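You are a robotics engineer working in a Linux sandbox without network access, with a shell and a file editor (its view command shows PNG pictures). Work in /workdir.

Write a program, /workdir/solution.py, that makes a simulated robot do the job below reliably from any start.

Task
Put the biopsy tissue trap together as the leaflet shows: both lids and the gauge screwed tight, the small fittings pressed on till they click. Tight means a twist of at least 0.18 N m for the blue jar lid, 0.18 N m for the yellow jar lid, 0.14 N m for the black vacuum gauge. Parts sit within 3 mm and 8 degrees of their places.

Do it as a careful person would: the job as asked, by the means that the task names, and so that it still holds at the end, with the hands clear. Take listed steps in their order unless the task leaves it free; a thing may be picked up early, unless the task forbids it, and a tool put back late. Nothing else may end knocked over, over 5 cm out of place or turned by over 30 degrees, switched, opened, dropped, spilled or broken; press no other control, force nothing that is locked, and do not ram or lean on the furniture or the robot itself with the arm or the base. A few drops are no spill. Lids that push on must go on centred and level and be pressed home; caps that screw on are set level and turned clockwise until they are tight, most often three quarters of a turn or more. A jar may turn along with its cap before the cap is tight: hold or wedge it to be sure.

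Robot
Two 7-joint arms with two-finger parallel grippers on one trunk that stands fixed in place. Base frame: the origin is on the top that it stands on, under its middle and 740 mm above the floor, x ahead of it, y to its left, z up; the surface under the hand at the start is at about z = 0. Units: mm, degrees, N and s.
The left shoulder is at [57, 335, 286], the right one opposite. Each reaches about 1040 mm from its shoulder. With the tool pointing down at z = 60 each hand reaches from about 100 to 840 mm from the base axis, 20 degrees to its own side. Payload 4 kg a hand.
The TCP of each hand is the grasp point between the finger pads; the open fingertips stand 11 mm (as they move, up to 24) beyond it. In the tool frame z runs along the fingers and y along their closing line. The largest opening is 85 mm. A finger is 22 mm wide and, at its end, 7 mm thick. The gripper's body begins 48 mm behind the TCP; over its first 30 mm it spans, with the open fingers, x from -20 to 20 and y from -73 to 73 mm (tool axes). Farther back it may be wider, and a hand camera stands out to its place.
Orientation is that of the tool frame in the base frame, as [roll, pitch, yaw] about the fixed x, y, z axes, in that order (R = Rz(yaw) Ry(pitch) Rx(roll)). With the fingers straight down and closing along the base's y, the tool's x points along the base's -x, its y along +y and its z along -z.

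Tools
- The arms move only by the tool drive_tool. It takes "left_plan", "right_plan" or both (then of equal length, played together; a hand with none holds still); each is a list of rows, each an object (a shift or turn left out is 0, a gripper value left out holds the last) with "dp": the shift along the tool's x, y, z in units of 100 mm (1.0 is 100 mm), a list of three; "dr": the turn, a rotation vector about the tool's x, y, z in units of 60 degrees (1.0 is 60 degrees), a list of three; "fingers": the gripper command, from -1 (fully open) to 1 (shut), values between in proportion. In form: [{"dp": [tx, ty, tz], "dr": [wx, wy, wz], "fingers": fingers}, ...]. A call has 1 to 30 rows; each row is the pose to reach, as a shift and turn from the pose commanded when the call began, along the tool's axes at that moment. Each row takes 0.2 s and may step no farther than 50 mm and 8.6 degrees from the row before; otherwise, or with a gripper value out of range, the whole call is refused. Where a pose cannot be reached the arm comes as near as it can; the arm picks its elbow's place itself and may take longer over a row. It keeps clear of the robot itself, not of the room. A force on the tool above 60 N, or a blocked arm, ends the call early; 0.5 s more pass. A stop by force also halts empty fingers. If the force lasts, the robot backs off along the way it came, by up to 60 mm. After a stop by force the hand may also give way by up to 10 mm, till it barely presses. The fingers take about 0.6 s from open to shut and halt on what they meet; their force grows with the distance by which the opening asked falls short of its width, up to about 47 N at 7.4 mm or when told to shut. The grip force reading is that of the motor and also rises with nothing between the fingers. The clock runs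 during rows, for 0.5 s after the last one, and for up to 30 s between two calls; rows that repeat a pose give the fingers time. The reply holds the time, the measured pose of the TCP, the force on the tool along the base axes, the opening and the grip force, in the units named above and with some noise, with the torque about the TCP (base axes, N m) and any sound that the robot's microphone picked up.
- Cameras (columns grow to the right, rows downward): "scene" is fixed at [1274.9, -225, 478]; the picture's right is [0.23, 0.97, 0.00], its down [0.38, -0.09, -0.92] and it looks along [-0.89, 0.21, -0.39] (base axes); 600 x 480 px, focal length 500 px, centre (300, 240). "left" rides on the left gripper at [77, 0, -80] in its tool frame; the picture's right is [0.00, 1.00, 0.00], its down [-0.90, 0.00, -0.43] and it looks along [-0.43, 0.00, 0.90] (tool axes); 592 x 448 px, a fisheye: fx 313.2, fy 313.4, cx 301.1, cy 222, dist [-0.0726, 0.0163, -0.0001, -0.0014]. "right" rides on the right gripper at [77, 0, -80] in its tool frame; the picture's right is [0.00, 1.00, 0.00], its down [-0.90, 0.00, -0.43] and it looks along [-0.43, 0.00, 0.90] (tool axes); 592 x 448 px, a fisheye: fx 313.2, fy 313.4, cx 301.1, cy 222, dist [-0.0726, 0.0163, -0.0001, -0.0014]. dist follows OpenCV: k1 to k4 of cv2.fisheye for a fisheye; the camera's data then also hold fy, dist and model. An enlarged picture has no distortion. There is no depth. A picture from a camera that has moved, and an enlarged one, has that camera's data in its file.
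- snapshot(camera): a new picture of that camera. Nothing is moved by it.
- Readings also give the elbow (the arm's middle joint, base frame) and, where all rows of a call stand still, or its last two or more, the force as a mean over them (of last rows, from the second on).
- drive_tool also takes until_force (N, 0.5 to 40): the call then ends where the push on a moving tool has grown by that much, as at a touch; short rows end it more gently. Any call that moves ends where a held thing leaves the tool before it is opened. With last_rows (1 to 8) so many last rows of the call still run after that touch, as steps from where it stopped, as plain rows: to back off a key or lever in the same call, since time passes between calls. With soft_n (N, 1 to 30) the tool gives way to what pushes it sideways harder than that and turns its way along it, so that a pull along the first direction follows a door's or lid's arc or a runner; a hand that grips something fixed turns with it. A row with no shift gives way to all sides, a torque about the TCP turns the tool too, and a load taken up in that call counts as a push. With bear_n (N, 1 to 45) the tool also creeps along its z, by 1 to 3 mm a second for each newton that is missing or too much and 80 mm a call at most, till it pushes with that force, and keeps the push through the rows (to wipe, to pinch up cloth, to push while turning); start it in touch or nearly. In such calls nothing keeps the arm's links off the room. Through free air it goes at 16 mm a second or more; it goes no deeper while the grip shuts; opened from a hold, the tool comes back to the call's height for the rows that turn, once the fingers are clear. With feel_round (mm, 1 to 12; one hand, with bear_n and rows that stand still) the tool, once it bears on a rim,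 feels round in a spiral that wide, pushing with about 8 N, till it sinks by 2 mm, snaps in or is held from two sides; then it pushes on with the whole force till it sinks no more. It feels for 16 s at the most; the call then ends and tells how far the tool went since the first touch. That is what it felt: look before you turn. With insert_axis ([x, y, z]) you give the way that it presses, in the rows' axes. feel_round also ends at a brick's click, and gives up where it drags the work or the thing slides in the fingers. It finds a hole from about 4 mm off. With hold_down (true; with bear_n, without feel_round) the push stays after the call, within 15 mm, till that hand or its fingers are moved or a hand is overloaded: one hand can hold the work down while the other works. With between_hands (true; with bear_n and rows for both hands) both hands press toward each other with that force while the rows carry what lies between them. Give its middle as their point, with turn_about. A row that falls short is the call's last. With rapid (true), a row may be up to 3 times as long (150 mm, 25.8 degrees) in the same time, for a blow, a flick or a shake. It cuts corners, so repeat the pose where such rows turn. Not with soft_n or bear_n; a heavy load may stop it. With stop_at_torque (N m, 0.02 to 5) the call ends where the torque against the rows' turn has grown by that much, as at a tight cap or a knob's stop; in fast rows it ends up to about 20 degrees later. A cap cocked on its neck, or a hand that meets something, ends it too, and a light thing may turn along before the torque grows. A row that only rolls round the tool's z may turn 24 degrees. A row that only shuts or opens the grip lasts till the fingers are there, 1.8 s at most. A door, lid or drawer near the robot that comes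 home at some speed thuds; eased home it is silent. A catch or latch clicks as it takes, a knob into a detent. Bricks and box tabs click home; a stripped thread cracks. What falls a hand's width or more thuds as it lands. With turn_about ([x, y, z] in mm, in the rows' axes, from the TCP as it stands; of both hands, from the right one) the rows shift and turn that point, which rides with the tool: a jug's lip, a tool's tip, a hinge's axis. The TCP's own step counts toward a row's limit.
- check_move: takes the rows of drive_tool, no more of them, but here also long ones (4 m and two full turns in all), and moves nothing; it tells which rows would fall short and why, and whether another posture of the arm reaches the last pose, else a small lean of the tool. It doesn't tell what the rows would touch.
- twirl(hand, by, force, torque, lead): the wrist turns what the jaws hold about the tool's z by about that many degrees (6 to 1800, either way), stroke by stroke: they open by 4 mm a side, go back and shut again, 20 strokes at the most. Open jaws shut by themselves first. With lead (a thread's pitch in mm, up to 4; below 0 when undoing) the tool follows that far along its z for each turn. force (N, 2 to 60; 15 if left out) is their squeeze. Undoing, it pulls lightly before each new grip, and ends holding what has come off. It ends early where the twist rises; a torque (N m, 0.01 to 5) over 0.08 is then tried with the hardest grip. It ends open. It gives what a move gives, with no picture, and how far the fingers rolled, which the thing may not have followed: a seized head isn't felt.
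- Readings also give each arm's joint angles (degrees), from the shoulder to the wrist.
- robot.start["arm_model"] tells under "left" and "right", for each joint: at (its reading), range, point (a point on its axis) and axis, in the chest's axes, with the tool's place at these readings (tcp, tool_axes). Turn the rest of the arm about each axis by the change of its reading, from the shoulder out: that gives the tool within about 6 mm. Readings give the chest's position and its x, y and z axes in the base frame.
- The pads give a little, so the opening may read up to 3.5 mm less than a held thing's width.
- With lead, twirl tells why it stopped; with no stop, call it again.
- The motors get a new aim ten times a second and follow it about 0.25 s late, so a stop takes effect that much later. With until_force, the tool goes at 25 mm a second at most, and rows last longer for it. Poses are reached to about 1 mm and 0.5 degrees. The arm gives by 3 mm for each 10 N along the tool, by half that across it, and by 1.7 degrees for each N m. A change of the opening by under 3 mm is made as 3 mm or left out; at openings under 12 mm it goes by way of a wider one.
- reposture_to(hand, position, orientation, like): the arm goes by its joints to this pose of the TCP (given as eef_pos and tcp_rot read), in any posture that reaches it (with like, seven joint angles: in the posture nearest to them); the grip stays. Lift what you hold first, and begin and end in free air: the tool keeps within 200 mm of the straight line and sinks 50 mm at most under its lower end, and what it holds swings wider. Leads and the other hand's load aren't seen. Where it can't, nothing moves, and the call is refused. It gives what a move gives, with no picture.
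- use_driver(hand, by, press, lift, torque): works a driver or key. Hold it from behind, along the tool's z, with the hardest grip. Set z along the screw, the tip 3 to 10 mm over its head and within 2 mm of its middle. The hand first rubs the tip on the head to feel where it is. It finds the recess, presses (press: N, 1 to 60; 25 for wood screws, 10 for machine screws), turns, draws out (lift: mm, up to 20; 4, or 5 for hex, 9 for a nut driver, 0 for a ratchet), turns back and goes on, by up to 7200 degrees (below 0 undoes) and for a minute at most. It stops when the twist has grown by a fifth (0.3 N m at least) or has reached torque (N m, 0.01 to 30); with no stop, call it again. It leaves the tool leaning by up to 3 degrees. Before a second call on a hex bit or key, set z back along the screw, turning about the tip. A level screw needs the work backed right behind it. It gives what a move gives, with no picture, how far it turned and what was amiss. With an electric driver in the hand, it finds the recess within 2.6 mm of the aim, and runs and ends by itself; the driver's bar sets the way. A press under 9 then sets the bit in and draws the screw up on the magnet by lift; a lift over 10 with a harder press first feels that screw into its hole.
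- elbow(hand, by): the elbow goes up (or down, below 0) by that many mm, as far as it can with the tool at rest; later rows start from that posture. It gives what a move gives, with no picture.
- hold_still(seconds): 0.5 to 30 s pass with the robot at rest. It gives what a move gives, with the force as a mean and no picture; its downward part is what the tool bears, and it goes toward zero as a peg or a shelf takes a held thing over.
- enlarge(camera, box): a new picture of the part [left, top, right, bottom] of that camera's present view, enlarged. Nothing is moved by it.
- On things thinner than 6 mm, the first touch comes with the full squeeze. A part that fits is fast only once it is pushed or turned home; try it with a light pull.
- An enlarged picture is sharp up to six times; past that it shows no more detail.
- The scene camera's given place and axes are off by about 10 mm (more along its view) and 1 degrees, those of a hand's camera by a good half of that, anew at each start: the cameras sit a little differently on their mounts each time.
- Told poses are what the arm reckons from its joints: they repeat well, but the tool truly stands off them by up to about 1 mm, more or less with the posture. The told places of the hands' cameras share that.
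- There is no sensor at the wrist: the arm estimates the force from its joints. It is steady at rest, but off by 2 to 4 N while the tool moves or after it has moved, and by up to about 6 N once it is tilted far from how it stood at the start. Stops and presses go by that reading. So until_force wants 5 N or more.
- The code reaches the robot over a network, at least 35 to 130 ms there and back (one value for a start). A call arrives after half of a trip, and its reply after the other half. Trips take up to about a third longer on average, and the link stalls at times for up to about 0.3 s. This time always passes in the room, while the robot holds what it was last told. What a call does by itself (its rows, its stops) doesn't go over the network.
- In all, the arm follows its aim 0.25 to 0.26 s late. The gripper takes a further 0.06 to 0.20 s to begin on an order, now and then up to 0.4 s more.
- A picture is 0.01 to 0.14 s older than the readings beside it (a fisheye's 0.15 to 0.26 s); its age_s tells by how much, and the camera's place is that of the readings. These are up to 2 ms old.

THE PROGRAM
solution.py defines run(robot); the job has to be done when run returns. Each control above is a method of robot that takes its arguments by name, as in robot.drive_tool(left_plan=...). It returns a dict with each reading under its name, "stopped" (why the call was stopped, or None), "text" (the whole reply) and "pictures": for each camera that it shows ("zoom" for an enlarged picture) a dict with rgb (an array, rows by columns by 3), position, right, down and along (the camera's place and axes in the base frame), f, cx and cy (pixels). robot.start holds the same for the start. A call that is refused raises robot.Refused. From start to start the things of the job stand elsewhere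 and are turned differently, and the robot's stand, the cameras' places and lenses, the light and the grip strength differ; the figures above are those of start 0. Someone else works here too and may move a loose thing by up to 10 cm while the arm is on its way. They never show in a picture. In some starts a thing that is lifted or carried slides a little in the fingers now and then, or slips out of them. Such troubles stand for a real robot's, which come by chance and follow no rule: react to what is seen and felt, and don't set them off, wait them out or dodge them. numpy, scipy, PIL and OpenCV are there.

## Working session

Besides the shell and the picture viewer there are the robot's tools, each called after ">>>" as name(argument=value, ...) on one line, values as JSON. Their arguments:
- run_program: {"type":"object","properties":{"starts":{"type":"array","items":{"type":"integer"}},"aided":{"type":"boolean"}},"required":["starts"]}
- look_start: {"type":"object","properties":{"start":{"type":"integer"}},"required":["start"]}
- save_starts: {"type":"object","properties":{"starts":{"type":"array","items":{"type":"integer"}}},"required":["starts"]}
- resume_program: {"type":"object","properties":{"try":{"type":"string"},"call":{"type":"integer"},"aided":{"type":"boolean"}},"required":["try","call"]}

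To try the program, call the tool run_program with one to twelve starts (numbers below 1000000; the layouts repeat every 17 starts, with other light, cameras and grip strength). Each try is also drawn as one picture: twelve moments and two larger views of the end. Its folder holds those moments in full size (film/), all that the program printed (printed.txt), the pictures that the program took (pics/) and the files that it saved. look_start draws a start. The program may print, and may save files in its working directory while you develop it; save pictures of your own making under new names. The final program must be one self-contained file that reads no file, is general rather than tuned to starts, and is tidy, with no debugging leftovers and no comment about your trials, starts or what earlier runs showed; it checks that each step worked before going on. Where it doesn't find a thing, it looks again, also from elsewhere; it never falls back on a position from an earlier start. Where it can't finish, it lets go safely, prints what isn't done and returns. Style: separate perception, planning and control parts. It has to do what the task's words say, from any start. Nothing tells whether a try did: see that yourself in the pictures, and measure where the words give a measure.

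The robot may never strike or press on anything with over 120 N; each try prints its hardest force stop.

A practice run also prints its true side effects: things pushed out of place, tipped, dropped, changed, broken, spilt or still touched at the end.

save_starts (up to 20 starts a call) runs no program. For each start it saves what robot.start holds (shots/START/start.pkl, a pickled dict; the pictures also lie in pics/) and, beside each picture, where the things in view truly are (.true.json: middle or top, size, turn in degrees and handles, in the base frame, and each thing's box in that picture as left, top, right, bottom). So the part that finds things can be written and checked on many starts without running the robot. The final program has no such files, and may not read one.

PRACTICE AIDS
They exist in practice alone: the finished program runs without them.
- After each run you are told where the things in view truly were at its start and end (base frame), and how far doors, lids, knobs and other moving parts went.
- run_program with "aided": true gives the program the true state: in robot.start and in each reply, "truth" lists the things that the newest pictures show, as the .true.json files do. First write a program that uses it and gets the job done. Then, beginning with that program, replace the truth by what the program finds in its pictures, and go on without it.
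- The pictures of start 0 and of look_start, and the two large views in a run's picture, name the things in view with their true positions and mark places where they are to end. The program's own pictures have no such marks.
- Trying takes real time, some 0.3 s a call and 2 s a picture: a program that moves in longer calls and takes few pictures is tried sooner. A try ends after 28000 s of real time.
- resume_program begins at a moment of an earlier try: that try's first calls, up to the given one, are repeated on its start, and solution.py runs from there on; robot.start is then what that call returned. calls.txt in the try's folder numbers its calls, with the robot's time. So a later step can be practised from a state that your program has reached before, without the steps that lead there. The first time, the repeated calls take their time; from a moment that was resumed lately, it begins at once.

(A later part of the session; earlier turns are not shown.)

```bash
cd /workdir && sed -n 1,330p src/c_perception.py
```

```text
# ======================================================================================
# Perception
# ======================================================================================

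SURE, LIKELY = 0.5, 0.25  # scores of a match that needs no rival, and of one worth believing
TABLE_RGB = np.array([136.0, 170.0, 158.0])
# Ranges of hue and of saturation, once the table's colour is balanced to TABLE_RGB.
HUES = {"red": (-18, 11, 0.35, 1), "orange": (11, 33, 0.4, 1), "brass": (31, 70, 0.4, 1),
        "yellow": (38, 66, 0.35, 1), "green": (90, 162, 0.42, 1), "tray": (168, 200, 0.36, 1),
        "blue": (204, 245, 0.28, 1), "purple": (248, 305, 0.28, 1), "table": (95, 190, 0.1, 0.36)}


def sample(image, pixels):
    """The image's values at an array of (column, row) pairs; zero outside the image."""
    flat = pixels.reshape(-1, 2).astype(np.float32)
    padded = np.pad(flat, ((0, 256 - len(flat) % 256), (0, 0))).reshape(-1, 256, 2)
    values = cv2.remap(image, padded, None, cv2.INTER_LINEAR).reshape(-1, *image.shape[2:])
    return values[:len(flat)].reshape(pixels.shape[:-1] + image.shape[2:])


class Camera:
    """What has been learnt about a hand's camera: the error of its mount and its colour gain."""

    def __init__(self):
        self.mount, self.gain = Pose(), np.ones(3)

    def balance(self, pictures):
        """Sets the gain from the commonest pale green in the pictures, which is the table."""
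        rgb = np.vstack([cv2.blur(p.rgb, (5, 5))[::6, ::6].reshape(-1, 3) for p in pictures]) + 1.0
        red, blue = np.log(rgb[:, [0, 2]] / rgb[:, [1]]).T
        pale_green = (np.abs(red + blue + 0.32) < 0.2) & (red > -0.6)
        if pale_green.mean() > 0.02:
            self.gain = TABLE_RGB / np.median(rgb[pale_green], axis=0)


class Picture:
    """A picture with its camera's geometry. `screens` are (solid, pose) pairs in its way."""

    def __init__(self, data, camera, screens=()):
        left, _, right = np.linalg.svd(np.transpose([data["right"], data["down"], data["along"]]))
        self.told = Pose(left @ right, data["position"])
        self.rgb, self.camera = np.asarray(data["rgb"]), camera
        self.screens = list(screens) + [(block, Pose()) for block in TRUNK_SCREENS]
        self.focal = np.array([data["f"], data.get("fy", data["f"])], float)
        self.centre = np.array([data["cx"], data["cy"]]) - 0.5
        self.bend = np.r_[1.0, data["dist"]][::-1] if data.get("model") == "fisheye" else None
        self._cache = {}

    @property
    def pose(self):
        return self.told @ self.camera.mount

    def behind(self, screens):
        """The same picture with more things in the way."""
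        picture = copy(self)
        picture.screens = self.screens + list(screens)
        return picture

    def pixels(self, local):
        """The pixels at which points of the camera's frame appear."""
        if self.bend is None:
            return self.centre + self.focal * local[..., :2] / np.maximum(local[..., 2:], 1.0)
        off_axis = np.hypot(local[..., 0], local[..., 1])[..., None] + 1e-9
        angle = np.arctan2(off_axis, local[..., 2:])
        bent = angle * np.polyval(self.bend, angle ** 2)
        return self.centre + self.focal * bent * local[..., :2] / off_axis

    def project(self, points):
        return self.pixels(self.pose.inverse @ points)

    def scale(self, point):
        """Pixels per mm at a point."""
        return self.focal[0] / norm(point - self.pose.p)

    def sees(self, points):
        local = self.pose.inverse @ points
        pixels = self.pixels(local)
        seen = ((pixels > 2) & (pixels < np.array(self.rgb.shape[1::-1]) - 3)).all(-1)
        seen &= local[:, 2] > 0.6 * norm(local)
        for solid, pose in self.screens:
            if seen.any():
                seen[seen] = ~solid.blocks(pose.inverse @ points[seen], pose.inverse @ self.pose.p)
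        return seen

    def _kept(self, key, make):
        if key not in self._cache:
            self._cache[key] = make()
        return self._cache[key]

    def colour(self, name):
        """A mask, 0 or 255, of the pixels with that colour; for "", of those among curved edges."""
        def make():
            if not name:
                field = self._edge_field(0) * (norm(self._edge_field(0)) > 0.3)[..., None]
                mixed = (cv2.GaussianBlur(norm(field), (0, 0), 9)
                         - norm(cv2.GaussianBlur(field, (0, 0), 9)))
                return np.uint8(255 * np.clip(mixed / 0.2, 0, 1))
            rgb = cv2.GaussianBlur(self.rgb.astype(np.float32), (0, 0), 0.8)
            rgb *= (self.camera.gain / 255).astype(np.float32)
            hue, saturation, value = cv2.split(cv2.cvtColor(rgb, cv2.COLOR_RGB2HSV))
            greenish = 1 - (rgb[..., 0] + rgb[..., 2]) / (2 * rgb[..., 1] + 1e-3) > 0.07
            if name == "other":
                mask = (self.colour("table") | self.colour("tray")) == 0
            elif name == "grey":
                mask = ~greenish & (saturation < 0.27) & (value > 0.2)
            elif name == "black":
                mask = value < 0.25
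            else:
                low, high, palest, deepest = HUES[name]
                mask = ((hue - low) % 360 < high - low) & (value > 0.08)
                mask &= (saturation >= palest) & (saturation <= deepest)
                mask &= greenish | (name != "table")
            return np.uint8(255) * mask
        return self._kept(name, make)

    def _soft(self, level):
        """The smoothed picture, halved in size `level` times."""
        if level:
            return self._kept(level, lambda: cv2.pyrDown(self._soft(level - 1)))
        return self._kept(0, lambda: cv2.GaussianBlur(
            np.sqrt(self.rgb.astype(np.float32) / 255), (0, 0), 0.9))

    def _edge_field(self, level):
        """Per pixel, the doubled angle of the edge as a vector no longer than one."""
        def make():
            gx, gy = (cv2.Sobel(self._soft(level), cv2.CV_32F, *order, scale=1 / 8)
                      for order in ((1, 0), (0, 1)))
            xx, xy, yy = ((a * b).sum(-1) for a, b in ((gx, gx), (gx, gy), (gy, gy)))
            return np.dstack([xx - yy, 2 * xy]) / (xx + yy + np.float32(0.011 ** 2))[..., None]
        return self._kept(("edges", level), make)

    def edge_agreement(self, pixels, normals, tolerance):
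        """From -1 to 1: whether edges with these normals pass within `tolerance` pixels."""
        level = int(np.clip(np.round(np.log2(tolerance / 1.3)), 0, 4))
        doubled = np.c_[normals[:, 0] ** 2 - normals[:, 1] ** 2, 2 * normals.prod(1)]
        return (sample(self._edge_field(level), pixels / 2 ** level) * doubled).sum(-1)

    def nearest_edges(self, pixels, normals, reach):
        """How far along each normal the likeliest edge lies, and how clear it is (0 to 1)."""
        level = int(np.clip(np.floor(np.log2(reach / 4.0)), 0, 3))
        reach = max(reach / 2 ** level, 2.0)
        ways = np.arange(-np.ceil(reach) - 1, np.ceil(reach) + 1.01, 0.5)
        line = sample(self._soft(level),
                      pixels[:, None] / 2 ** level + normals[:, None] * ways[:, None])
        slope, ways = norm(line[:, 2:] - line[:, :-2]), ways[2:-2]
        before, here, after = slope[:, :-2], slope[:, 1:-1], slope[:, 2:]
        merit = ((here > before) & (here >= after)) * here / (here + 0.02)
        merit *= np.exp(-0.5 * (ways / (0.8 * reach)) ** 2)
        best = np.arange(len(merit)), merit.argmax(1)
        before, here, after = before[best], here[best], after[best]
        curve = np.minimum(before - 2 * here + after, -1e-6)
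        way = ways[best[1]] + np.clip(0.25 * (before - after) / curve, -0.25, 0.25)
        return way * 2 ** level, (merit[best] > 0) * here ** 2 / (here ** 2 + 0.012 ** 2)


def sharp(pictures):
    """The enlarged ones among some pictures."""
    return [picture for picture in pictures if picture.bend is None]


def seen_outline(shape, pose, picture, step):
    """The visible edge points of a shape, their normals in the picture, and the share in view."""
    points, tangents = shape.outline(pose.inverse @ picture.pose.p, step)
    seen = picture.sees(pose @ points)
    points, tangents = points[seen], tangents[seen]
    run = picture.project(pose @ (points + 0.1 * tangents)) - picture.project(pose @ points)
    return points, unit(run[:, ::-1] * [-1, 1]), seen.mean() if len(seen) else 0.0


def in_view(shape, pose, pictures):
    """The pictures that show a fair part of the shape, the best first."""
    probes = pose @ shape.points[::max(1, len(shape.points) // 24)]
    shares = [picture.sees(probes).mean() for picture in pictures]
    ranks = sorted(range(len(pictures)), key=lambda k: -shares[k] * pictures[k].scale(probes[0]))
    return [pictures[k] for k in ranks if shares[k] > 0.2]


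def match(shape, pose, pictures, tolerance, shifts=np.zeros((1, 3))):
    """For each shift of the pose: how well edges and colours agree with the shape, up to 1."""
    total, weight = np.zeros(len(shifts)), 1e-6
    for picture in pictures:
        points, normals, share = seen_outline(shape, pose, picture, 1.4 * shape.grain)
        if len(points) < 8:
            continue
        pixels = picture.project((pose @ points) + shifts[:, None])
        score = picture.edge_agreement(pixels, normals, tolerance * picture.scale(pose.p)).mean(1)
        spots, colours = shape.coloured_spots(pose.inverse @ picture.pose.p)
        seen = picture.sees(pose @ spots)
        if seen.sum() >= 5:
            pixels, colours = picture.project((pose @ spots[seen]) + shifts[:, None]), colours[seen]
            right = sum(sample(picture.colour(name), pixels[:, colours == name]).sum(1)
                        for name in set(colours)) / (255.0 * len(colours))
            score *= right
        total, weight = total + share * score, weight + share
    odds = 0.75 if pose.tilt > 135 else 1.0
    return odds * total / max(weight, 0.3)


def refine(shape, pose, pictures, slack, reaches=(2.5, 1.8, 1.2, 0.8, 0.5), axes=np.eye(3)):
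    """The pose at which the shape's edges fall on those of the pictures.

    `slack` tells how far it may be from the given one: three shifts and three turns, along and
    about the given axes. Edges are sought within each of `reaches` in turn.
    """
    pivot = Pose(axes, pose @ shape.middle)
    within, x, stiffness = pivot.inverse @ pose, np.zeros(6), 1.0 / np.square(slack)
    for reach in reaches:
        slopes, gaps, weights = [], [], []
        probes = [pivot.nudged(x + 0.01 * probe) @ within for probe in np.eye(6)]
        for picture in pictures:
            points, normals, share = seen_outline(shape, pose, picture, 0.5 * shape.grain)
            if len(points) < 8:
                continue
            scale, pixels = picture.scale(pivot.p), picture.project(pose @ points)
            gap, clarity = picture.nearest_edges(pixels, normals, reach * scale)
            moved = np.array([picture.project(probe @ points) for probe in probes]) - pixels
            slopes.append((moved * normals).sum(-1).T / (0.01 * scale))
            gaps.append(gap / scale)
            weights.append(clarity * 60 * share / len(points) / (0.15 ** 2 + (0.6 / scale) ** 2))
        if not gaps:
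            break
        slopes, gaps, weights = map(np.concatenate, (slopes, gaps, weights))
        change = np.zeros(6)
        for _ in range(8):
            trust = weights / (1 + ((slopes @ change - gaps) / max(0.15, reach / 2.5)) ** 2) ** 2
            change = np.linalg.solve((slopes.T * trust) @ slopes + np.diag(stiffness),
                                     (slopes.T * trust) @ gaps - stiffness * x)
        x = x + change
        pose = pivot.nudged(x) @ within
    return pose


def sweep(shape, poses, pictures, reach, step, keep=3):
    """Tries each pose shifted level by up to `reach`; gives the best few as (score, pose)."""
    ways = np.arange(-(reach // step), reach // step + 1) * step
    shifts, found = lattice(ways, ways, [0]), []
    for pose in poses:
        scores = match(shape, pose, pictures, 0.6 * step, shifts)
        found.append((scores.max(), pose.shifted(shifts[scores.argmax()])))
    return sorted(found, key=lambda entry: -entry[0])[:keep]


def spun(pose, place, angles):
    """The pose turned about the vertical by each angle, then moved from the origin to the place."""
    return [Pose(turn(z=angle), place) @ pose for angle in angles]


class Plan:
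    """A grid of cells over the space in front of the robot, as seen from above."""

    CELL = 4.0
    cells = lattice(np.arange(-160, 1000, CELL), np.arange(-700, 700, CELL))
    size = (290, 350)

    @classmethod
    def at(cls, grid, places):
        """The values of a map at some places."""
        index = np.round((places[..., :2] - cls.cells[0]) / cls.CELL).astype(int)
        return grid[tuple(np.moveaxis(np.clip(index, 0, np.array(cls.size) - 1), -1, 0))]

    @classmethod
    def share(cls, pictures, colours, height, within=None):
        """Per cell, the share of the pictures that show one of the colours at that height.

        With a mask `within`, only its cells count, and only as seen against its other cells.
        """
        within = np.ones(cls.size, bool) if within is None else within
        points = np.c_[cls.cells[within.ravel()], np.full(within.sum(), height)]
        votes, views = np.zeros(len(points)), np.zeros(len(points))
        for picture in pictures:
            eye = picture.pose.p
            seen = cls.at(within, eye + (points - eye) * eye[2] / (eye[2] - height))
            seen[seen] = picture.sees(points[seen])
            pixels = picture.project(points[seen])
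            votes[seen] += sum(sample(picture.colour(name), pixels) / 255.0 for name in colours)
            views += seen
        shares = np.zeros(cls.size, np.float32)
        shares[within] = votes / np.maximum(views, 1)
        return shares

    @classmethod
    def peaks(cls, heat, blur, apart, count):
        """The hottest places of a map, at least `apart` from each other."""
        heat, places = cv2.GaussianBlur(heat, (0, 0), blur / cls.CELL), []
        heat = (heat * (heat >= 0.9 * cv2.dilate(heat, np.ones((5, 5))))).ravel()
        least = max(0.25 * heat.max(), 0.03)
        while len(places) < count and heat.max() > least:
            places.append(cls.cells[heat.argmax()])
            heat[np.abs(cls.cells - places[-1]).max(1) < apart] = 0
        return places

    @classmethod
    def grown(cls, mask, margin):
        return cv2.distanceTransform((~mask).astype(np.uint8), cv2.DIST_L2, 3) <= margin / cls.CELL

    @classmethod
    def patches(cls, mask):
        """The connected patches of a mask as arrays of cell places, the largest first."""
        count, labels = cv2.connectedComponents(mask.astype(np.uint8))
        return sorted((cls.cells[labels.ravel() == k] for k in range(1, count)), key=len)[::-1]

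    @classmethod
    def under(cls, points, margin=0.0):
        """The cells within a margin of the convex outline of some points."""
        sides = ConvexHull(np.asarray(points)[:, :2]).equations
        return (cls.cells @ sides[:, :2].T + sides[:, 2] < margin).all(1).reshape(cls.size)


def level_slack(shift, twist, height=0.05):
    """The slack of a thing that stands on a level top."""
    return [shift, shift, height, 0.02, 0.02, twist]


def best_of(shape, guesses, pictures, slack, reaches, tolerance):
    """Refines each (score, pose) guess and gives the best as (score, pose)."""
    results = [(0.0, None)]
    for _, guess in guesses:
        views = in_view(shape, guess, pictures)[:5]
        pose = refine(shape, guess, views, slack, reaches)
        results.append((match(shape, pose, views, tolerance)[0], pose))
    return max(results, key=lambda result: result[0])


def track(shape, pose, pictures, reach, twist, step=3.0):
    """Finds a large, level thing within a shift of `reach` and a turn of `twist` from a pose."""
    pictures, middle = in_view(shape, pose, pictures)[:5], pose @ shape.middle
    stride = np.degrees(1.5 * step / shape.radius)
    poses = [pose.turned(turn(z=angle), middle) for angle in spread(-twist, twist, stride)]
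```

```bash
cd /workdir && sed -n 330,610p src/c_perception.py; cat src/z_debug.py src/z_exp.py
```

```text
    poses = [pose.turned(turn(z=angle), middle) for angle in spread(-twist, twist, stride)]
    return best_of(shape, sweep(shape, poses, pictures, reach, step, 2), pictures,
                   level_slack(5, 3), step * np.array([1.6, 1.2, 0.8, 0.5, 0.3]), step / 3)


def sighting(picture, stand):
    """The stand as one picture shows it through a camera that may sit askew; (score, pose)."""
    rough = sweep(STAND, [stand], [picture], 24, 3.0)[0][1]
    pose = refine(STAND, rough, [picture], [5, 5, 12, 1.5, 1.5, 2], (6, 4, 3, 2, 1.2, 0.8, 0.5))
    return match(STAND, pose, [picture], 1.0)[0], pose


def find_stand(pictures):
    """Finds the empty stand by its blue and its yellow ring; gives (score, pose)."""
    def rings(colour, radius):
        ways = np.arange(-10, 11) * Plan.CELL
        hoop = np.exp(-((np.hypot(ways, ways[:, None]) - radius) / 5) ** 2)
        heat = cv2.filter2D(Plan.share(pictures, [colour], 18), -1, hoop / hoop.sum())
        return Plan.peaks(heat, 2, 40, 4)

    results, yellows = [(0.0, None)], rings("yellow", 22.5)
    for blue in rings("blue", 27.5):
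        for yellow in yellows:
            if abs(norm(yellow - blue) - (YELLOW_X - BLUE_X)) < 14:
                between = Pose(turn(z=bearing(yellow - blue)), (*(blue + yellow) / 2, 0))
                guess = between @ Pose(p=(0, -RING_Y, 0))
                results.append(track(EMPTY_STAND, guess, pictures, 9, 8))
    stand = max(results, key=lambda result: result[0])[1]
    views = in_view(STAND, stand, pictures) if stand else []
    return max([sighting(picture, stand)[0] for picture in views], default=0.0), stand


def calibrate(camera, pictures, stand, stand_slack):
    """Corrects the camera's mount so that its pictures agree on the stand; gives the stand."""
    marks, sightings = lattice([-80, 80], [-50, 50], [0, 25]), []
    for picture in in_view(STAND, stand, pictures):
        score, pose = sighting(picture, stand)
        seen = marks[picture.sees(pose @ marks)]
        if score > SURE and len(seen) >= 4:
            sightings.append((picture, seen, picture.project(pose @ seen)))
    if not sightings:
        return stand
    slack = np.r_[6, 6, 6, 0.7, 0.7, 0.7, level_slack(stand_slack, stand_slack / 2)]

    def misfit(x):
        gaps = [picture.pixels(picture.told.nudged(x[:6]).inverse @ stand.nudged(x[6:]) @ seen)
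                - pixels for picture, seen, pixels in sightings]
        return np.concatenate([*[gap.ravel() for gap in gaps], x / slack])

    x = least_squares(misfit, np.zeros(12), loss="soft_l1").x
    camera.mount = Pose().nudged(x[:6])
    return stand.nudged(x[6:])


def find_table(pictures):
    """The corners of the table's top, as far as the pictures show it."""
    top = (Plan.share(pictures, ["table", "tray"], 0) > 0.4).astype(np.uint8)
    patches = Plan.patches(cv2.morphologyEx(top, cv2.MORPH_OPEN, np.ones((5, 5))))
    cells = np.vstack([patch for patch in patches if len(patch) > 2500] or [Plan.cells])
    return cells[ConvexHull(cells).vertices]


def find_bulk(pictures):
    """The cells that are off the table or covered by something larger than any part."""
    covered = (Plan.share(pictures, ["table", "tray"], 0) < 0.3).astype(np.uint8)
    bulk = cv2.morphologyEx(covered, cv2.MORPH_OPEN, cv2.getStructuringElement(
        cv2.MORPH_ELLIPSE, (21, 21)))
    for _ in range(12):
        bulk = cv2.dilate(bulk, cv2.getStructuringElement(cv2.MORPH_CROSS, (3, 3))) & covered
    return bulk > 0


def find_trays(pictures, table):
    teal = (Plan.share(pictures, ["tray"], TRAY_FLOOR, table) > 0.45).astype(np.uint8)
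    trays = []
    for patch in Plan.patches(cv2.morphologyEx(teal, cv2.MORPH_OPEN, np.ones((4, 4)))):
        if len(patch) * Plan.CELL ** 2 > TRAY_HALF.prod() * 1.5:
            middle, (width, length), angle = cv2.minAreaRect(patch.astype(np.float32))
            guess = Pose(turn(z=angle + 90 * (width > length)), (*middle, 0))
            trays.append(track(TRAY, guess, pictures, 9, 3)[1])
    return trays


def find_leaflet(pictures, within):
    """Finds the leaflet, a large grey thing on the table; gives (score, pose)."""
    heat = (Plan.share(pictures, ["table", "tray"], 0, within) < 0.1) & within
    guesses = []
    for place in Plan.peaks(heat.astype(np.float32), 70, 150, 2):
        poses = spun(Pose(), (*place, 0), np.arange(0, 360, 5))
        guesses += sweep(LEAFLET, poses, in_view(LEAFLET, poses[0], pictures)[:5], 70, 14.0)
    results = [track(LEAFLET, guess, pictures, 16, 4, step=4.0)
               for _, guess in sorted(guesses, key=lambda entry: -entry[0])[:3]]
    return max(results + [(0.0, None)], key=lambda result: result[0])


def headings_of(part, rest):
    """The turns about the vertical that have to be tried for a part in that rest."""
    if part.round and abs(rest.axis[2]) > 0.99:
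        return [0.0]
    full = 180 if rest.tilt < 1 else 360
    return spread(0, full, np.degrees(8.0 / part.shape.radius))


def resting(part, guesses, pictures):
    """The best of some guesses at a loose part, refined; gives (score, pose)."""
    slack = [4, 4, 0.12, 0.1, 0.1, 10] if part.round else [4, 4, 1.5, 2, 2, 5]
    return best_of(part.shape, sorted(guesses, key=lambda entry: -entry[0])[:4], pictures, slack,
                   (3, 2.2, 1.5, 1, 0.7, 0.5), 1.0)


def part_among(part, pictures, places_for, floor):
    """Tries the part in each of its rests at the places that places_for(rest) gives."""
    results = [(0.0, None)]
    for rests in (part.rests[:1], part.rests[1:]):
        guesses = []
        for rest in rests:
            for place in places_for(rest):
                poses = spun(rest, (*place[:2], floor(place)), headings_of(part, rest))
                views = in_view(part.shape, poses[0], pictures)[:3]
                guesses += sweep(part.shape, poses, views, max(12, 0.4 * part.shape.radius), 3.0, 2)
        results.append(resting(part, guesses, pictures))
        if results[-1][0] > SURE:
            break
    return max(results, key=lambda result: result[0])


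def find_part(part, pictures, within, floor):
    """Finds a loose part in some cells of the plan; floor(place) is the height that it lies at."""
    def places_for(rest):
        heat = Plan.share(pictures, [part.colour], (rest @ part.core)[2] + 2, within)
        return Plan.peaks(heat, min(0.35 * part.shape.radius, 12), 16, 20)

    return part_among(part, pictures, places_for, floor)


def find_held(part, tool, held, picture):
    """Finds a part in the fingers, where it may have slid or swung; gives (score, pose)."""
    def fitted(guess, slack):
        pose = refine(part.shape, guess, [picture], slack, axes=tool.R)
        return match(part.shape, pose, [picture], 0.4)[0], pose

    shifts, guesses = lattice(np.arange(-9, 10, 1.5), [0], np.arange(-3, 13, 1.5)) @ tool.R.T, []
    pads = tool @ (0, 0, 12)
    for swing in range(-24, 25, 6):
        pose = (tool @ held).turned(turn(*swing * tool.R[:, 1]), pads)
        scores = match(part.shape, pose, [picture], 1.0, shifts)
        guesses.append((scores.max(), pose.shifted(shifts[scores.argmax()])))
    firm = fitted(tool @ held, [1.2, 0.4, 0.45, 0.3, 1.0, 0.01 if part.round else 0.5])
    slid = max((fitted(guess, [3, 0.4, 3, 0.5, 5, 0.01 if part.round else 0.5])
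                for _, guess in sorted(guesses, key=lambda entry: -entry[0])[:3]),
               key=lambda result: result[0])
    rise = (slid[1] @ part.core - firm[1] @ part.core)[2]
    return slid if slid[0] > firm[0] + 0.08 and rise < 1.0 else firm


class Scene:
    """What is known about the things on the table."""

    def __init__(self):
        self.table = np.ones(Plan.size, bool)
        self.heap = np.zeros(Plan.size, bool)  # cells under bulky things of unknown shape
        self.trays, self.stand, self.leaflet = [], None, None
        self.loose = {}    # name: pose in the base frame
        self.mounted = {}  # name: pose in the stand's frame

    def read_furniture(self, pictures):
        """Finds the table, the trays, the leaflet and other bulky things."""
        self.table, self.leaflet = Plan.under(find_table(pictures), -3), None
        self.heap = np.zeros(Plan.size, bool)
        self.trays = [tray for tray in find_trays(pictures, self.table) if tray]
        score, leaflet = find_leaflet(pictures, self.open_cells())
        self.leaflet = leaflet if score > LIKELY else None
        pictures = self.screened(pictures)
        covered = Plan.share(pictures, ["other"], 0) > 0.7
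        self.heap = find_bulk(pictures) & covered & ~Plan.grown(~self.open_cells(), 10)

    def read_part(self, part, pictures, near=None, least=LIKELY):
        """Looks for a loose part in the pictures, all over or near a place."""
        within = self.open_cells([part.name] + ["stand"] * (near is not None))
        if near is not None:
            within &= (norm(Plan.cells - near[:2]) < 230).reshape(Plan.size)
        score, pose = find_part(part, pictures, within, self.floor)
        if score > least:
            self.loose[part.name] = pose

    def check_part(self, part, picture, anew):
        """Corrects a loose part's pose, trying all its rests if `anew`; False if it is gone."""
        pose, views = self.loose[part.name], [picture.behind(self.things([part.name, "trays"]))]
        results = [resting(part, sweep(part.shape, [pose], views, 8, 2.0), views)]
        if anew and (results[0][0] < 0.7 or pose.tilt > 20):
            results.append(part_among(part, views, lambda _: [pose @ part.core], self.floor))
        score, pose = max(results, key=lambda result: result[0])
        if score > LIKELY:
            self.loose[part.name] = pose
        return score > LIKELY

    def check_around(self, place, picture):
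        """Looks anew for those loose parts around a place that the picture shows to be gone."""
        for name, pose in list(self.loose.items()):
            shape, view = PARTS[name].shape, picture.behind(self.things([name, "trays"]))
            if (norm(pose.p - place) < 200 and view.sees(pose @ shape.points[::9]).mean() > 0.9
                    and sweep(shape, [pose], [view], 6, 2.0)[0][0] < 0.6 * LIKELY):
                self.read_part(PARTS[name], [picture], pose.p, SURE)

    def check_stand(self, pictures, reach=6.0):
        """Corrects the stand's pose by up to about `reach`; False if it is not there."""
        views = [picture.behind(self.things(["stand", "trays"])) for picture in pictures]
        guess = reach > 10 and track(STAND, self.stand, views, reach, 30, 5.0)[1] or self.stand
        pose = refine(STAND, sweep(STAND, [guess], views, 6, 2.0)[0][1], views,
                      level_slack(3, 1.5, 1.0), (3, 2, 1.2, 0.8, 0.5))
        score = match(STAND, pose, views, 1.0)[0]
        if score > LIKELY:
            self.stand = pose
        return score > LIKELY

    def find_mounted(self, part, picture):
        """Finds a part that was put onto the trap, even if it perches; gives (score, pose)."""
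        pose, views = self.stand @ self.mounted[part.name], [picture.behind(self.things([part.name]))]
        reaches, twist = (3, 2, 1.2, 0.8, 0.5), 0.01 if part.round else 1.0
        seated = best_of(part.shape, [(0, pose)], views, [1.2, 1.2, 1.5, 1, 1, twist], reaches, 0.7)
        perches = [pose.raised(rise) for rise in np.linspace(0, part.entry - part.seat[2], 3)]
        perched = best_of(part.shape, sweep(part.shape, perches, views, 8, 2.0, 2), views,
                          [4, 4, 4, 8, 8, 5 * twist], reaches, 0.7)
        return perched if perched[0] > seated[0] + 0.15 else seated

    def seat_for(self, part, spin, picture):
        """The pose that a part is to take, lined up with its carriers as the picture shows them."""
        seat, tops = self.stand @ Pose(spin, part.seat), []
        for name in part.carriers:
            shape, view = PARTS[name].shape, picture.behind(self.things([name]))
            pose = refine(shape, self.stand @ self.mounted[name], [view],
                          [0.6, 0.6, 0.3, 0.3, 0.3, 0.01], (1.5, 1.0, 0.7, 0.5))
            tops.append(pose @ (0, 0, shape.height))
        if len(tops) == 2:
            twist = bearing(self.stand.R.T @ (tops[1] - tops[0]))
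            seat = seat.turned(turn(z=twist), seat.p)
        return seat.shifted((np.mean(tops or [seat.p], axis=0) - seat.p) * [1, 1, 0])

    def screens(self):
        return [(LEAFLET.solids[1], self.leaflet)] if self.leaflet else []

    def screened(self, pictures):
        return [picture.behind(self.screens()) for picture in pictures]

    def floor(self, place):
        """The height of what a thing at that place stands on."""
        tops = [(tray, TRAY_HALF, TRAY_FLOOR) for tray in self.trays] + [(self.stand, (100, 66), 6)]
        return max(height * (np.abs(pose.inverse @ [*place[:2], 0])[:2] < half).all()
                   for pose, half, height in tops)

    def open_cells(self, without=()):
        """The cells of the table that nothing known stands on."""
        taken = Plan.grown(self.heap, 5) | (norm(Plan.cells) < 50).reshape(Plan.size)
        for side in (-1, 1):
            taken |= (norm(Plan.cells - SHOULDER[:2] * [1, side]) < 52).reshape(Plan.size)
        for shape, pose in self.things(["trays", "trunk", *without]):
            taken |= Plan.under(pose @ shape.points, 3)
        return self.table & ~taken

    def things(self, without=()):
        """All known things as (shape, pose), but for those named."""
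        named = [("trunk", TRUNK, Pose()), ("stand", STAND, self.stand),
                 ("leaflet", LEAFLET, self.leaflet)]
        named += [("trays", TRAY, tray) for tray in self.trays]
        named += [(name, PARTS[name].shape, pose) for name, pose in self.loose.items()]
        named += [(name, PARTS[name].shape, self.stand @ pose) for name, pose in self.mounted.items()]
        return [(shape, pose) for name, shape, pose in named if pose and name not in without]

    def points(self, without=()):
        """Points all over the known things; bulky things of unknown shape count as mounds."""
        inward = cv2.distanceTransform((self.heap | ~self.table).astype(np.uint8), cv2.DIST_L2, 3)
        cells, tops = Plan.cells[self.heap.ravel()], 15 + 2 * Plan.CELL * inward[self.heap]
        mound = [np.c_[cells, share * np.minimum(tops, 130)] for share in (0.3, 0.65, 1.0)]
        return np.vstack(mound + [pose @ shape.points for shape, pose in self.things(without)])


# ---- development only ----
import pickle, time, os, functools
np.set_printoptions(precision=1, suppress=True, linewidth=200)
RESUME = None
LOG = open("log.txt", "w", buffering=1)
STATE = dict(calls=0, job=None, truth={}, shots=0)
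def say(*a, loud=False):
    j = STATE["job"]; line = f"[{STATE['calls']} {j.link.readings.get('clock', 0):.0f}] " + " ".join(str(x) for x in a)
    LOG.write(line + "\n")
    if loud: print(line)
def flat(x):
    if isinstance(x, Pose): return ("Pose", x.R, x.p)
    if isinstance(x, dict): return {k: flat(v) for k, v in x.items()}
    if isinstance(x, list): return [flat(v) for v in x]
    return x
def unflat(x):
    if isinstance(x, tuple) and len(x) == 3 and isinstance(x[0], str) and x[0] == "Pose": return Pose(x[1], x[2])
    if isinstance(x, dict): return {k: unflat(v) for k, v in x.items()}
    if isinstance(x, list): return [unflat(v) for v in x]
    return x
def hook(owner, name):
    def deco(f):
        old = getattr(owner, name) if not isinstance(owner, dict) else owner[name]
        new = functools.wraps(old)(lambda *a, **k: f(old, *a, **k))
        owner.__setitem__(name, new) if isinstance(owner, dict) else setattr(owner, name, new)
    return deco
def true_of(name):
    c = [t for n, t in STATE["truth"].items() if all(w in n for w in name.split()) and not (name == "float" and "cage" in n)]
    return c[0] if c else None
def versus(part, pose):
    t = true_of(part.name)
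    return f"err {pose @ (0, 0, part.shape.height / 2) - t['centre']} tilt {pose.tilt:.1f}/{t['tilt']}" if t and pose else ""
def shot(tag, pic, items):
    im = np.ascontiguousarray(pic.rgb[..., ::-1]).copy()
    for (shape, pose), col in zip(items, [(255, 0, 255), (0, 255, 255), (0, 0, 255), (255, 255, 0)]):
        if pose is None: continue
        pts = seen_outline(shape, pose, pic, max(.4, 4 / pic.scale(pose.p)))[0]
        for u in (pic.project(pose @ pts) + .5).astype(int):
            if 0 <= u[0] < im.shape[1] - 1 and 0 <= u[1] < im.shape[0] - 1: im[u[1]:u[1] + 1, u[0]:u[0] + 2] = col
    cv2.imwrite(f"o{STATE['calls']:04d}_{tag.replace(' ', '_')}.jpg", im, [1, 88])
@hook(Link, "call")
def _(old, self, tool, **k):
    STATE["calls"] += 1
    r = old(self, tool, **k)
    for t in r.get("truth") or []:
        o = STATE["truth"].get(t["name"])
        if o and any(w in t["name"] for w in ("leaflet", "stand", "tray")) and "centre" in t and norm(np.subtract(o["centre"], t["centre"])) > 0.8: say("MOVED", t["name"], np.subtract(t["centre"], o["centre"]))
        STATE["truth"][t["name"]] = t
    if tool in ("elbow", "reposture_to"): say("   ", tool, k["hand"], np.array(r[k["hand"] + "_joint angles"]), r[k["hand"] + "_elbow"], r["stopped"] or "")
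    if tool == "drive_tool":
        h = "left" if "left_plan" in k else "right"
        extra = [l[:110] for l in r["text"].split("\n") if not l.startswith(("clock", "left_", "right_", "chest")) and "joints allow" not in l]
        say("   ", h[0], len(k[h + "_plan"]), {a: b for a, b in k.items() if "plan" not in a and a != "insert_axis"} or "", np.array(r[h + "_eef_pos"]), "F", np.array(r[h + "_ft_force"]), "Mz", r[h + "_moment"][2], "op", r[h + "_opening"], "J", np.round(r[h + "_joint angles"][2:]).astype(int), "E", int(r[h + "_elbow"][2]), *extra)
    return r
@hook(Arm, "centre")
def _(old, self, pose, *a):
    n = STATE["calls"]; old(self, pose, *a); say("centre", STATE["calls"] - n, np.round(self.pose.p - pose.p, 2).tolist(), "rot", turn_of(self.pose.R @ pose.R.T))
@hook(Scene, "check_part")
def _(old, self, part, picture, anew):
    before = self.loose[part.name]; ok = old(self, part, picture, anew); pose = self.loose[part.name]
    say("check_part", part.name, ok, f"{match(part.shape, pose, [picture], 1.0)[0]:.2f}", "moved", pose.p - before.p, versus(part, pose))
    shot("look " + part.name, picture, [(part.shape, pose)]); return ok
@hook(Scene, "check_stand")
def _(old, self, pictures, **k):
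    before = self.stand; ok = old(self, pictures, **k)
    views = [p.behind(self.things(["stand", "trays"])) for p in pictures]
    say("check_stand", ok, f"{match(STAND, self.stand, views, 1.0)[0]:.2f}", self.stand.p, f"yaw {bearing(self.stand.R[:, 0]):.1f}", "moved", self.stand.p - before.p); return ok
@hook(Scene, "read_part")
def _(old, self, part, pictures, near=None, *a):
    old(self, part, pictures, near, *a); pose = self.loose.get(part.name)
    say("read_part", part.name, near, pose and pose.p, versus(part, pose), loud=near is not None or pose is None)
@hook(globals(), "find_held")
def _(old, part, tool, held, picture):
    s, pose = old(part, tool, held, picture); new = tool.inverse @ pose
    say("held", part.name, f"{s:.2f}", "foot", new.p, "moved", new.p - held.p, "rot", turn_of(new.R @ held.R.T), versus(part, pose))
    shot("held " + part.name, picture, [(part.shape, pose)]); return s, pose
@hook(Scene, "seat_for")
def _(old, self, part, spin, picture):
    seat = old(self, part, spin, picture); say("seat", part.name, self.stand.inverse @ seat.p - part.seat)
    c = [(PARTS[n].shape, (self.stand @ self.mounted[n]).shifted((seat.p - (self.stand @ self.mounted[n]).p) * [1, 1, 0] * (len(part.carriers) == 1))) for n in part.carriers]
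    shot("seat " + part.name, picture, [(STAND, self.stand)] + c); return seat
@hook(Scene, "find_mounted")
def _(old, self, part, picture):
    s, pose = old(self, part, picture); say("mounted", part.name, f"{s:.2f}", pose and self.stand.inverse @ pose.p - part.seat, versus(part, pose))
    shot("mounted " + part.name, picture, [(part.shape, pose)]); return s, pose
@hook(Job, "insert")
def _(old, self, part, seat, groping):
    ok = old(self, part, seat, groping); a = self.arm; d = (a.pose @ a.held).p - seat.p
    say("insert", part.name, ok, "foot-seat", d, "F", np.array(a.reading("ft_force")), loud=not ok); return ok
@hook(Job, "stroke")
def _(old, self, part, start, angle, push, *a, **k):
    r = old(self, part, start, angle, push, *a, **k); say("stroke", part.name, f"{angle:.0f} at {push}: {r[0]:.0f}", r[1]); return r
def rel(job, part, tag):
    if not STATE["truth"] or not part.carriers: return
    job.link.call("snapshot", camera="scene"); l, j = true_of(part.name), true_of(part.carriers[0])
    r = l["yaw"] - j["yaw"]; first = STATE.setdefault("rel" + part.name, r)
    say("REL", part.name, tag, f"rel {wrap(r):.0f} left {wrap(r - first + 540):.0f} jar {j['yaw']:.0f} lid z {l['foot_top_z']} tilt {l['tilt']}", loud=tag == "end")
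@hook(Job, "screw_down")
def _(old, self, part, *a, **k):
    rel(self, part, "start"); old(self, part, *a, **k); rel(self, part, "down")
@hook(Job, "wind_tight")
def _(old, self, part):
    h = self.hold; say("hold", h.side, f"yaw {bearing(h.pose.axis):.0f}", h.pose.p); old(self, part); rel(self, part, "end")
@hook(Job, "take")
def _(old, self, part, grip):
    y, l = yaw_and_lean(grip.pose); say("take", part.name, self.arm.name, f"yaw {y:.0f} lean {norm(l):.0f} op {grip.opening}", grip.then and f"then {grip.then.tilt:.0f}"); old(self, part, grip)
@hook(Job, "recover")
def _(old, self, trouble):
    say("TROUBLE", trouble); print(f"   at call {STATE['calls']}"); old(self, trouble)
@hook(Job, "complete")
def _(old, self, part):
    if RESUME and part.name in STATE["skip"]: return True
    pickle.dump(flat(dict(scene=vars(self.scene), side=self.arm.side, calls=STATE["calls"], cams={s: vars(a.camera) for s, a in self.arms.items()},
        aims={s: a.aim for s, a in self.arms.items()}, start=STATE["start"])), open(f"state_{list(PARTS).index(part.name):02d}.pkl", "wb"))
    say("=====", part.name, f"real {time.time() - STATE['t0']:.0f}"); return old(self, part)
@hook(Job, "survey")
def _(old, self):
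    if not RESUME: old(self)
    for a in self.arms.values(): say("mount", a.name, a.camera.mount.p, turn_of(a.camera.mount.R), a.camera.gain)
@hook(Job, "take_stations")
def _(old, self):
    if not RESUME: old(self)
def run(robot):
    STATE["t0"] = time.time()
    if RESUME:
        d = unflat(pickle.load(open(RESUME, "rb"))); now = dict(robot.start); STATE["start"] = d["start"]
        class Proxy:
            start = d["start"]
            def __getattr__(self, k): return getattr(robot, k)
        job = Job(Proxy()); vars(job.scene).update(d["scene"]); job.arm = job.arms[d["side"]]; STATE["calls"] = d["calls"]
        job.link.readings.update(robot.hold_still(seconds=0.5)); STATE["calls"] += 1
        for s, a in job.arms.items(): vars(a.camera).update(d["cams"][s]); a.aim = d["aims"][s]
        STATE["skip"] = list(PARTS)[:int(RESUME[-6:-4])]
    else:
        STATE["start"] = {k: v for k, v in robot.start.items()}; job = Job(robot)
    STATE["job"] = job
    if "experiment" in globals(): return experiment(job)
    undone = job.run()
    say("END undone", undone, f"real {time.time() - STATE['t0']:.0f}", loud=True)
RESUME = "/workdir/runs/029_start2/state_07.pkl"
def experiment(job):
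    part = PARTS["yellow lid"]; job.arm = job.arms[LEFT]
    for a in job.arms.values(): a.aim = a.pose
    job.arm.move([job.arm.aim.raised(40)], 15); job.arm.lift_elbow()
    hold = plan_hold(job.scene, part)
    with job.jar_held(PARTS[part.carriers[0]], hold):
        arm, start = job.arm, plan_winding(job.scene, part, hold)
        job.travel(backed(start, 45), 58); arm.feel(start, 10, 5.0)
        for k in range(2):
            arm.move([start]); arm.grip(part, 46)
            for a in range(4, 31, 4):
                arm.follow([start.turned(turn(z=-a), hold.then.p)])
                say("M", a, arm.reading("moment"), job.arms[-arm.side].reading("moment")); rel(job, part, "stroke")
            arm.release(58)
        arm.follow([backed(arm.aim, 45)], 15); job.park()
    print(job.link.sounds)
```

```bash
cd /workdir && ls runs | tail -12; grep -n -A70 "===== hose barb" runs/034_start37/log.txt | grep -n "bear_n\|until_force\|TROUBLE\|mounted\|insert" | cut -c1-220; grep -n "bear_n" runs/034_start37/log.txt | tail -40 | cut -c1-200
```

```text
029_start0
029_start2
029_start20
029_start28
030_start2
031_start2
032_start2
033_start2
034_start34
034_start36
034_start37
034_start45
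10:780-[715 1240]     r 9 {'until_force': 10} [318.  191.   30.5] F [1.1 1.2 0.6] Mz -0.16 op 38.0 J [ 29  76 -29  55 -44] E 521
23:793-[725 1254]     r 5 {'until_force': 7} [505.  143.2  50.7] F [-2.  -2.5  4.5] Mz -0.08 op 18.0 J [ 14  54 -12  66  29] E 490
24:794-[725 1254] insert hose barb True foot-seat [-0.3  0.6  1.7] F [-2.  -2.5  4.5]
29:799-[730 1260] mounted hose barb 0.74 [-0.8 -0.   1.9] err [0.2 1.4 0.6] tilt 0.2/0
33:803-[733 1266]     r 5 {'until_force': 6} [505.5 143.6  78.6] F [0.8 0.4 1.2] Mz -0.05 op 0.0 J [ 18  54 -16  69  11] E 501 stopped in row 5 (right hand): the force on the tool changed by as much as was asked; the com
34:804-[734 1267]     r 4 {'bear_n': 15} [506.  144.1  78.3] F [-1.4 -2.1 14.2] Mz -0.08 op 0.0 J [ 18  54 -16  69  11] E 501
35:805-[735 1269]     r 4 {'bear_n': 25} [506.9 144.9  78.1] F [-2.9 -3.2 24.6] Mz -0.07 op 0.0 J [ 18  54 -16  68  11] E 501
36:806-[736 1270]     r 4 {'bear_n': 35} [507.  144.7  78. ] F [-5.7 -5.4 35.5] Mz -0.11 op 0.0 J [ 18  55 -16  68  11] E 503
37:807-[737 1272]     r 4 {'bear_n': 45} [507.1 144.7  78. ] F [-7.6 -8.6 45.1] Mz -0.07 op 0.0 J [ 18  55 -16  68  11] E 504
38:808-[738 1274]     r 8 {'until_force': 11} [507.4 145.   78.6] F [1.6 0.2 2.1] Mz -0.09 op 0.0 J [ 17  55 -16  68  11] E 503 stopped in row 8 (right hand): the force on the tool changed by as much as was asked; the co
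40:810-[739 1275] TROUBLE the hose barb has not clicked
44:814-[743 1279] mounted hose barb 0.77 [-0.2 -0.4  2. ] err [-0.1  1.4  0.7] tilt 0.2/0
48:818-[746 1285]     r 6 {'until_force': 6} [504.9 143.9  78.6] F [-0.1  0.5  0.9] Mz -0.1 op 0.0 J [ 17  54 -15  69  11] E 502 stopped in row 6 (right hand): the force on the tool changed by as much as was asked; the c
49:819-[747 1286]     r 4 {'bear_n': 15} [506.2 145.1  78.4] F [-2.1 -1.9 15.2] Mz -0.09 op 0.0 J [ 17  54 -15  68  11] E 503
50:820-[748 1288]     r 4 {'bear_n': 25} [506.6 145.7  78.2] F [-4.5 -5.3 25.7] Mz -0.17 op 0.0 J [ 17  54 -15  68  11] E 503
51:821-[749 1289]     r 4 {'bear_n': 35} [506.7 145.6  78.2] F [-5.4 -6.6 34.7] Mz -0.14 op 0.0 J [ 17  55 -15  68  11] E 503
52:822-[750 1290]     r 4 {'bear_n': 45} [506.7 145.6  78.1] F [ -8.8 -10.1  44.7] Mz -0.15 op 0.0 J [ 16  55 -15  68  11] E 503
53:823-[751 1293]     r 8 {'until_force': 11} [507.4 145.7  78.7] F [-0.6  0.8  2.1] Mz -0.07 op 0.0 J [ 16  55 -15  67  11] E 505 stopped in row 8 (right hand): the force on the tool changed by as much as was asked; the
55:825-[752 1294] TROUBLE the hose barb has not clicked
59:829-[756 1298] mounted hose barb 0.76 [-0.3 -0.4  2. ] err [-0.2  0.4  0.6] tilt 0.2/0
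63:833-[759 1304]     r 6 {'until_force': 6} [505.2 143.8  78.6] F [0.6 0.3 2.1] Mz -0.17 op 0.0 J [ 16  54 -14  69  10] E 502 stopped in row 6 (right hand): the force on the tool changed by as much as was asked; the com
64:834-[760 1305]     r 4 {'bear_n': 15} [505.6 144.   78.5] F [-1.4 -1.7 14.1] Mz -0.2 op 0.0 J [ 15  55 -14  68  10] E 503
65:835-[761 1306]     r 4 {'bear_n': 25} [506.7 145.5  78. ] F [-2.1 -2.3 23.8] Mz -0.15 op 0.0 J [ 15  55 -14  68  10] E 504
66:836-[762 1308]     r 4 {'bear_n': 35} [506.7 145.5  77.9] F [-5.7 -6.4 35.2] Mz -0.16 op 0.0 J [ 15  55 -14  68  10] E 504
67:837-[763 1309]     r 4 {'bear_n': 45} [506.7 145.5  77.9] F [-8.  -8.1 44.6] Mz -0.16 op 0.0 J [ 15  55 -14  67  10] E 506
68:838-[764 1311]     r 8 {'until_force': 11} [506.6 145.3  77.4] F [ 0.  -0.9  0.8] Mz -0.04 op 0.0 J [ 15  55 -14  67  10] E 505 heard: snap stopped in row 8 (right hand): the force on the tool changed by as much as wa
706:[650 1138]     r 4 {'bear_n': 2} [472.9 106.2  56.3] F [-3.4 -2.   2.3] Mz -0.08 op 37.7 J [-54  68  51  70  20] E 468
712:[655 1146]     r 5 {'bear_n': 10} [472.9 106.7  56.4] F [-0.4 -2.3 10.2] Mz -0.17 op 37.1 J [-68  68  63  78 100] E 426
713:[656 1148]     r 10 {'bear_n': 10, 'stop_at_torque': 0.4} [473.1 106.8  56.1] F [-2.9 -3.1  9.7] Mz -0.05 op 37.1 J [-52  68  49  69  21] E 474
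714:[657 1150]     r 4 {'bear_n': 2} [473.1 106.8  56.1] F [-0.6 -0.1  0.8] Mz -0.08 op 37.1 J [-52  68  49  69  21] E 474
720:[662 1157]     r 5 {'bear_n': 10} [473.3 106.5  56.7] F [-1.2 -3.7 10.5] Mz -0.22 op 37.7 J [-68  68  64  78  99] E 426
721:[663 1160]     r 10 {'bear_n': 10, 'stop_at_torque': 0.4} [473.2 106.   56.3] F [-2.5 -4.  12.1] Mz -0.18 op 37.7 J [-52  68  49  70  20] E 471
722:[664 1162]     r 4 {'bear_n': 2} [473.2 106.   56.3] F [-0.3 -1.4  1.5] Mz -0.18 op 37.7 J [-52  68  49  70  20] E 471
728:[669 1169]     r 5 {'bear_n': 10} [473.6 106.6  55.9] F [-2.3 -2.2  9. ] Mz 0.01 op 38.0 J [-68  68  64  78  99] E 424
729:[670 1172]     r 10 {'bear_n': 10, 'stop_at_torque': 0.4} [473.2 105.6  55.7] F [-2.5 -5.1  9.7] Mz -0.06 op 38.0 J [-53  68  50  70  20] E 470
730:[671 1173]     r 4 {'bear_n': 2} [473.1 105.7  55.7] F [-0.3 -2.3  1.5] Mz -0.05 op 38.0 J [-53  68  50  70  20] E 469
736:[676 1180]     r 5 {'bear_n': 10} [473.6 106.6  56.1] F [-0.8 -2.6 10.2] Mz -0.01 op 38.0 J [-71  68  67  80  98] E 416
737:[677 1182]     r 3 {'bear_n': 10, 'stop_at_torque': 0.4} [473.7 106.3  56. ] F [-2.9 -2.2  7.9] Mz -0.05 op 38.0 J [-68  68  63  78  77] E 427
738:[678 1183]     r 4 {'bear_n': 2} [473.7 106.3  56. ] F [-1.4  0.   0.7] Mz -0.04 op 38.0 J [-67  68  63  78  77] E 427
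744:[683 1190]     r 5 {'bear_n': 10} [473.7 106.5  55.7] F [-0.9 -1.4 10. ] Mz -0.11 op 38.0 J [-69  68  65  79  99] E 422
745:[684 1195]     r 27 {'bear_n': 10, 'stop_at_torque': 0.4} [473.2 106.   54.3] F [-0.9 -1.2  0.4] Mz -0.23 op 37.1 J [-59  68  56  72  46] E 453 stopped in row 20 (right hand): the torque grew by t
746:[685 1196]     r 4 {'bear_n': 2} [473.2 106.   54.3] F [-1.  -1.6  2.6] Mz -0.22 op 37.1 J [-59  68  56  72  46] E 453
752:[690 1203]     r 5 {'bear_n': 10} [473.5 106.5  55.9] F [-0.2 -0.5  9.4] Mz -0.19 op 38.0 J [-68  68  64  78  98] E 426
753:[691 1204]     r 27 {'bear_n': 10, 'stop_at_torque': 0.4} [473.7 106.7  55.4] F [-0.1  0.7  1.7] Mz -0.31 op 38.0 J [-68  69  64  77  96] E 428 stopped in row 3 (right hand): the torque grew by th
754:[692 1205]     r 4 {'bear_n': 2} [473.7 106.7  55.4] F [-0.1  0.2  1.7] Mz -0.36 op 38.0 J [-68  69  64  77  96] E 428
760:[697 1212]     r 5 {'bear_n': 10} [473.  106.9  55.6] F [-1.6 -1.9  9.2] Mz -0.15 op 38.0 J [-68  68  64  78 100] E 426
761:[698 1213]     r 27 {'bear_n': 10, 'stop_at_torque': 0.4} [473.3 106.9  55. ] F [0.6 0.8 0.3] Mz -0.28 op 37.7 J [-67  68  63  77  95] E 430 stopped in row 3 (right hand): the torque grew by the a
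762:[699 1214]     r 4 {'bear_n': 2} [473.3 106.9  55. ] F [0.3 0.2 2.6] Mz -0.28 op 37.7 J [-67  68  63  77  95] E 430
804:[734 1267]     r 4 {'bear_n': 15} [506.  144.1  78.3] F [-1.4 -2.1 14.2] Mz -0.08 op 0.0 J [ 18  54 -16  69  11] E 501
805:[735 1269]     r 4 {'bear_n': 25} [506.9 144.9  78.1] F [-2.9 -3.2 24.6] Mz -0.07 op 0.0 J [ 18  54 -16  68  11] E 501
806:[736 1270]     r 4 {'bear_n': 35} [507.  144.7  78. ] F [-5.7 -5.4 35.5] Mz -0.11 op 0.0 J [ 18  55 -16  68  11] E 503
807:[737 1272]     r 4 {'bear_n': 45} [507.1 144.7  78. ] F [-7.6 -8.6 45.1] Mz -0.07 op 0.0 J [ 18  55 -16  68  11] E 504
819:[747 1286]     r 4 {'bear_n': 15} [506.2 145.1  78.4] F [-2.1 -1.9 15.2] Mz -0.09 op 0.0 J [ 17  54 -15  68  11] E 503
820:[748 1288]     r 4 {'bear_n': 25} [506.6 145.7  78.2] F [-4.5 -5.3 25.7] Mz -0.17 op 0.0 J [ 17  54 -15  68  11] E 503
821:[749 1289]     r 4 {'bear_n': 35} [506.7 145.6  78.2] F [-5.4 -6.6 34.7] Mz -0.14 op 0.0 J [ 17  55 -15  68  11] E 503
822:[750 1290]     r 4 {'bear_n': 45} [506.7 145.6  78.1] F [ -8.8 -10.1  44.7] Mz -0.15 op 0.0 J [ 16  55 -15  68  11] E 503
834:[760 1305]     r 4 {'bear_n': 15} [505.6 144.   78.5] F [-1.4 -1.7 14.1] Mz -0.2 op 0.0 J [ 15  55 -14  68  10] E 503
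835:[761 1306]     r 4 {'bear_n': 25} [506.7 145.5  78. ] F [-2.1 -2.3 23.8] Mz -0.15 op 0.0 J [ 15  55 -14  68  10] E 504
836:[762 1308]     r 4 {'bear_n': 35} [506.7 145.5  77.9] F [-5.7 -6.4 35.2] Mz -0.16 op 0.0 J [ 15  55 -14  68  10] E 504
837:[763 1309]     r 4 {'bear_n': 45} [506.7 145.5  77.9] F [-8.  -8.1 44.6] Mz -0.16 op 0.0 J [ 15  55 -14  67  10] E 506
905:[818 1392]     r 3 {'bear_n': 10, 'feel_round': 2.5} [434.1  60.9  52. ] F [ 1.1 -0.6  2. ] Mz -0.19 op 25.5 J [ 0 85  0 48 54] E 573 the right tool went since the first touch: [-0.9, -0.1, -6.0] 
906:[819 1393]     r 4 {'bear_n': 2} [434.4  61.1  52. ] F [ 1.3 -0.3  1.7] Mz -0.18 op 25.5 J [ 0 85  0 48 54] E 573
920:[830 1409]     r 4 {'bear_n': 15} [434.5  62.3  64.4] F [-2.5 -2.9 14.4] Mz -0.14 op 0.0 J [ 0 84  1 49 52] E 577
921:[831 1411]     r 4 {'bear_n': 25} [434.   62.1  63.4] F [-5.2 -4.9 24.6] Mz -0.12 op 0.0 J [ 0 85  1 49 52] E 577 heard: snap
1021:[921 1571]     l 4 {'bear_n': 15} [405.3  26.7  75. ] F [-1.5  4.1 16.2] Mz 0.15 op 0.0 J [ 16 102 -15  42 -64] E 619
1022:[922 1572]     l 4 {'bear_n': 25} [405.2  27.2  74.2] F [-3.3  5.9 24.6] Mz 0.11 op 0.0 J [ 16 103 -15  42 -64] E 618 heard: snap
```

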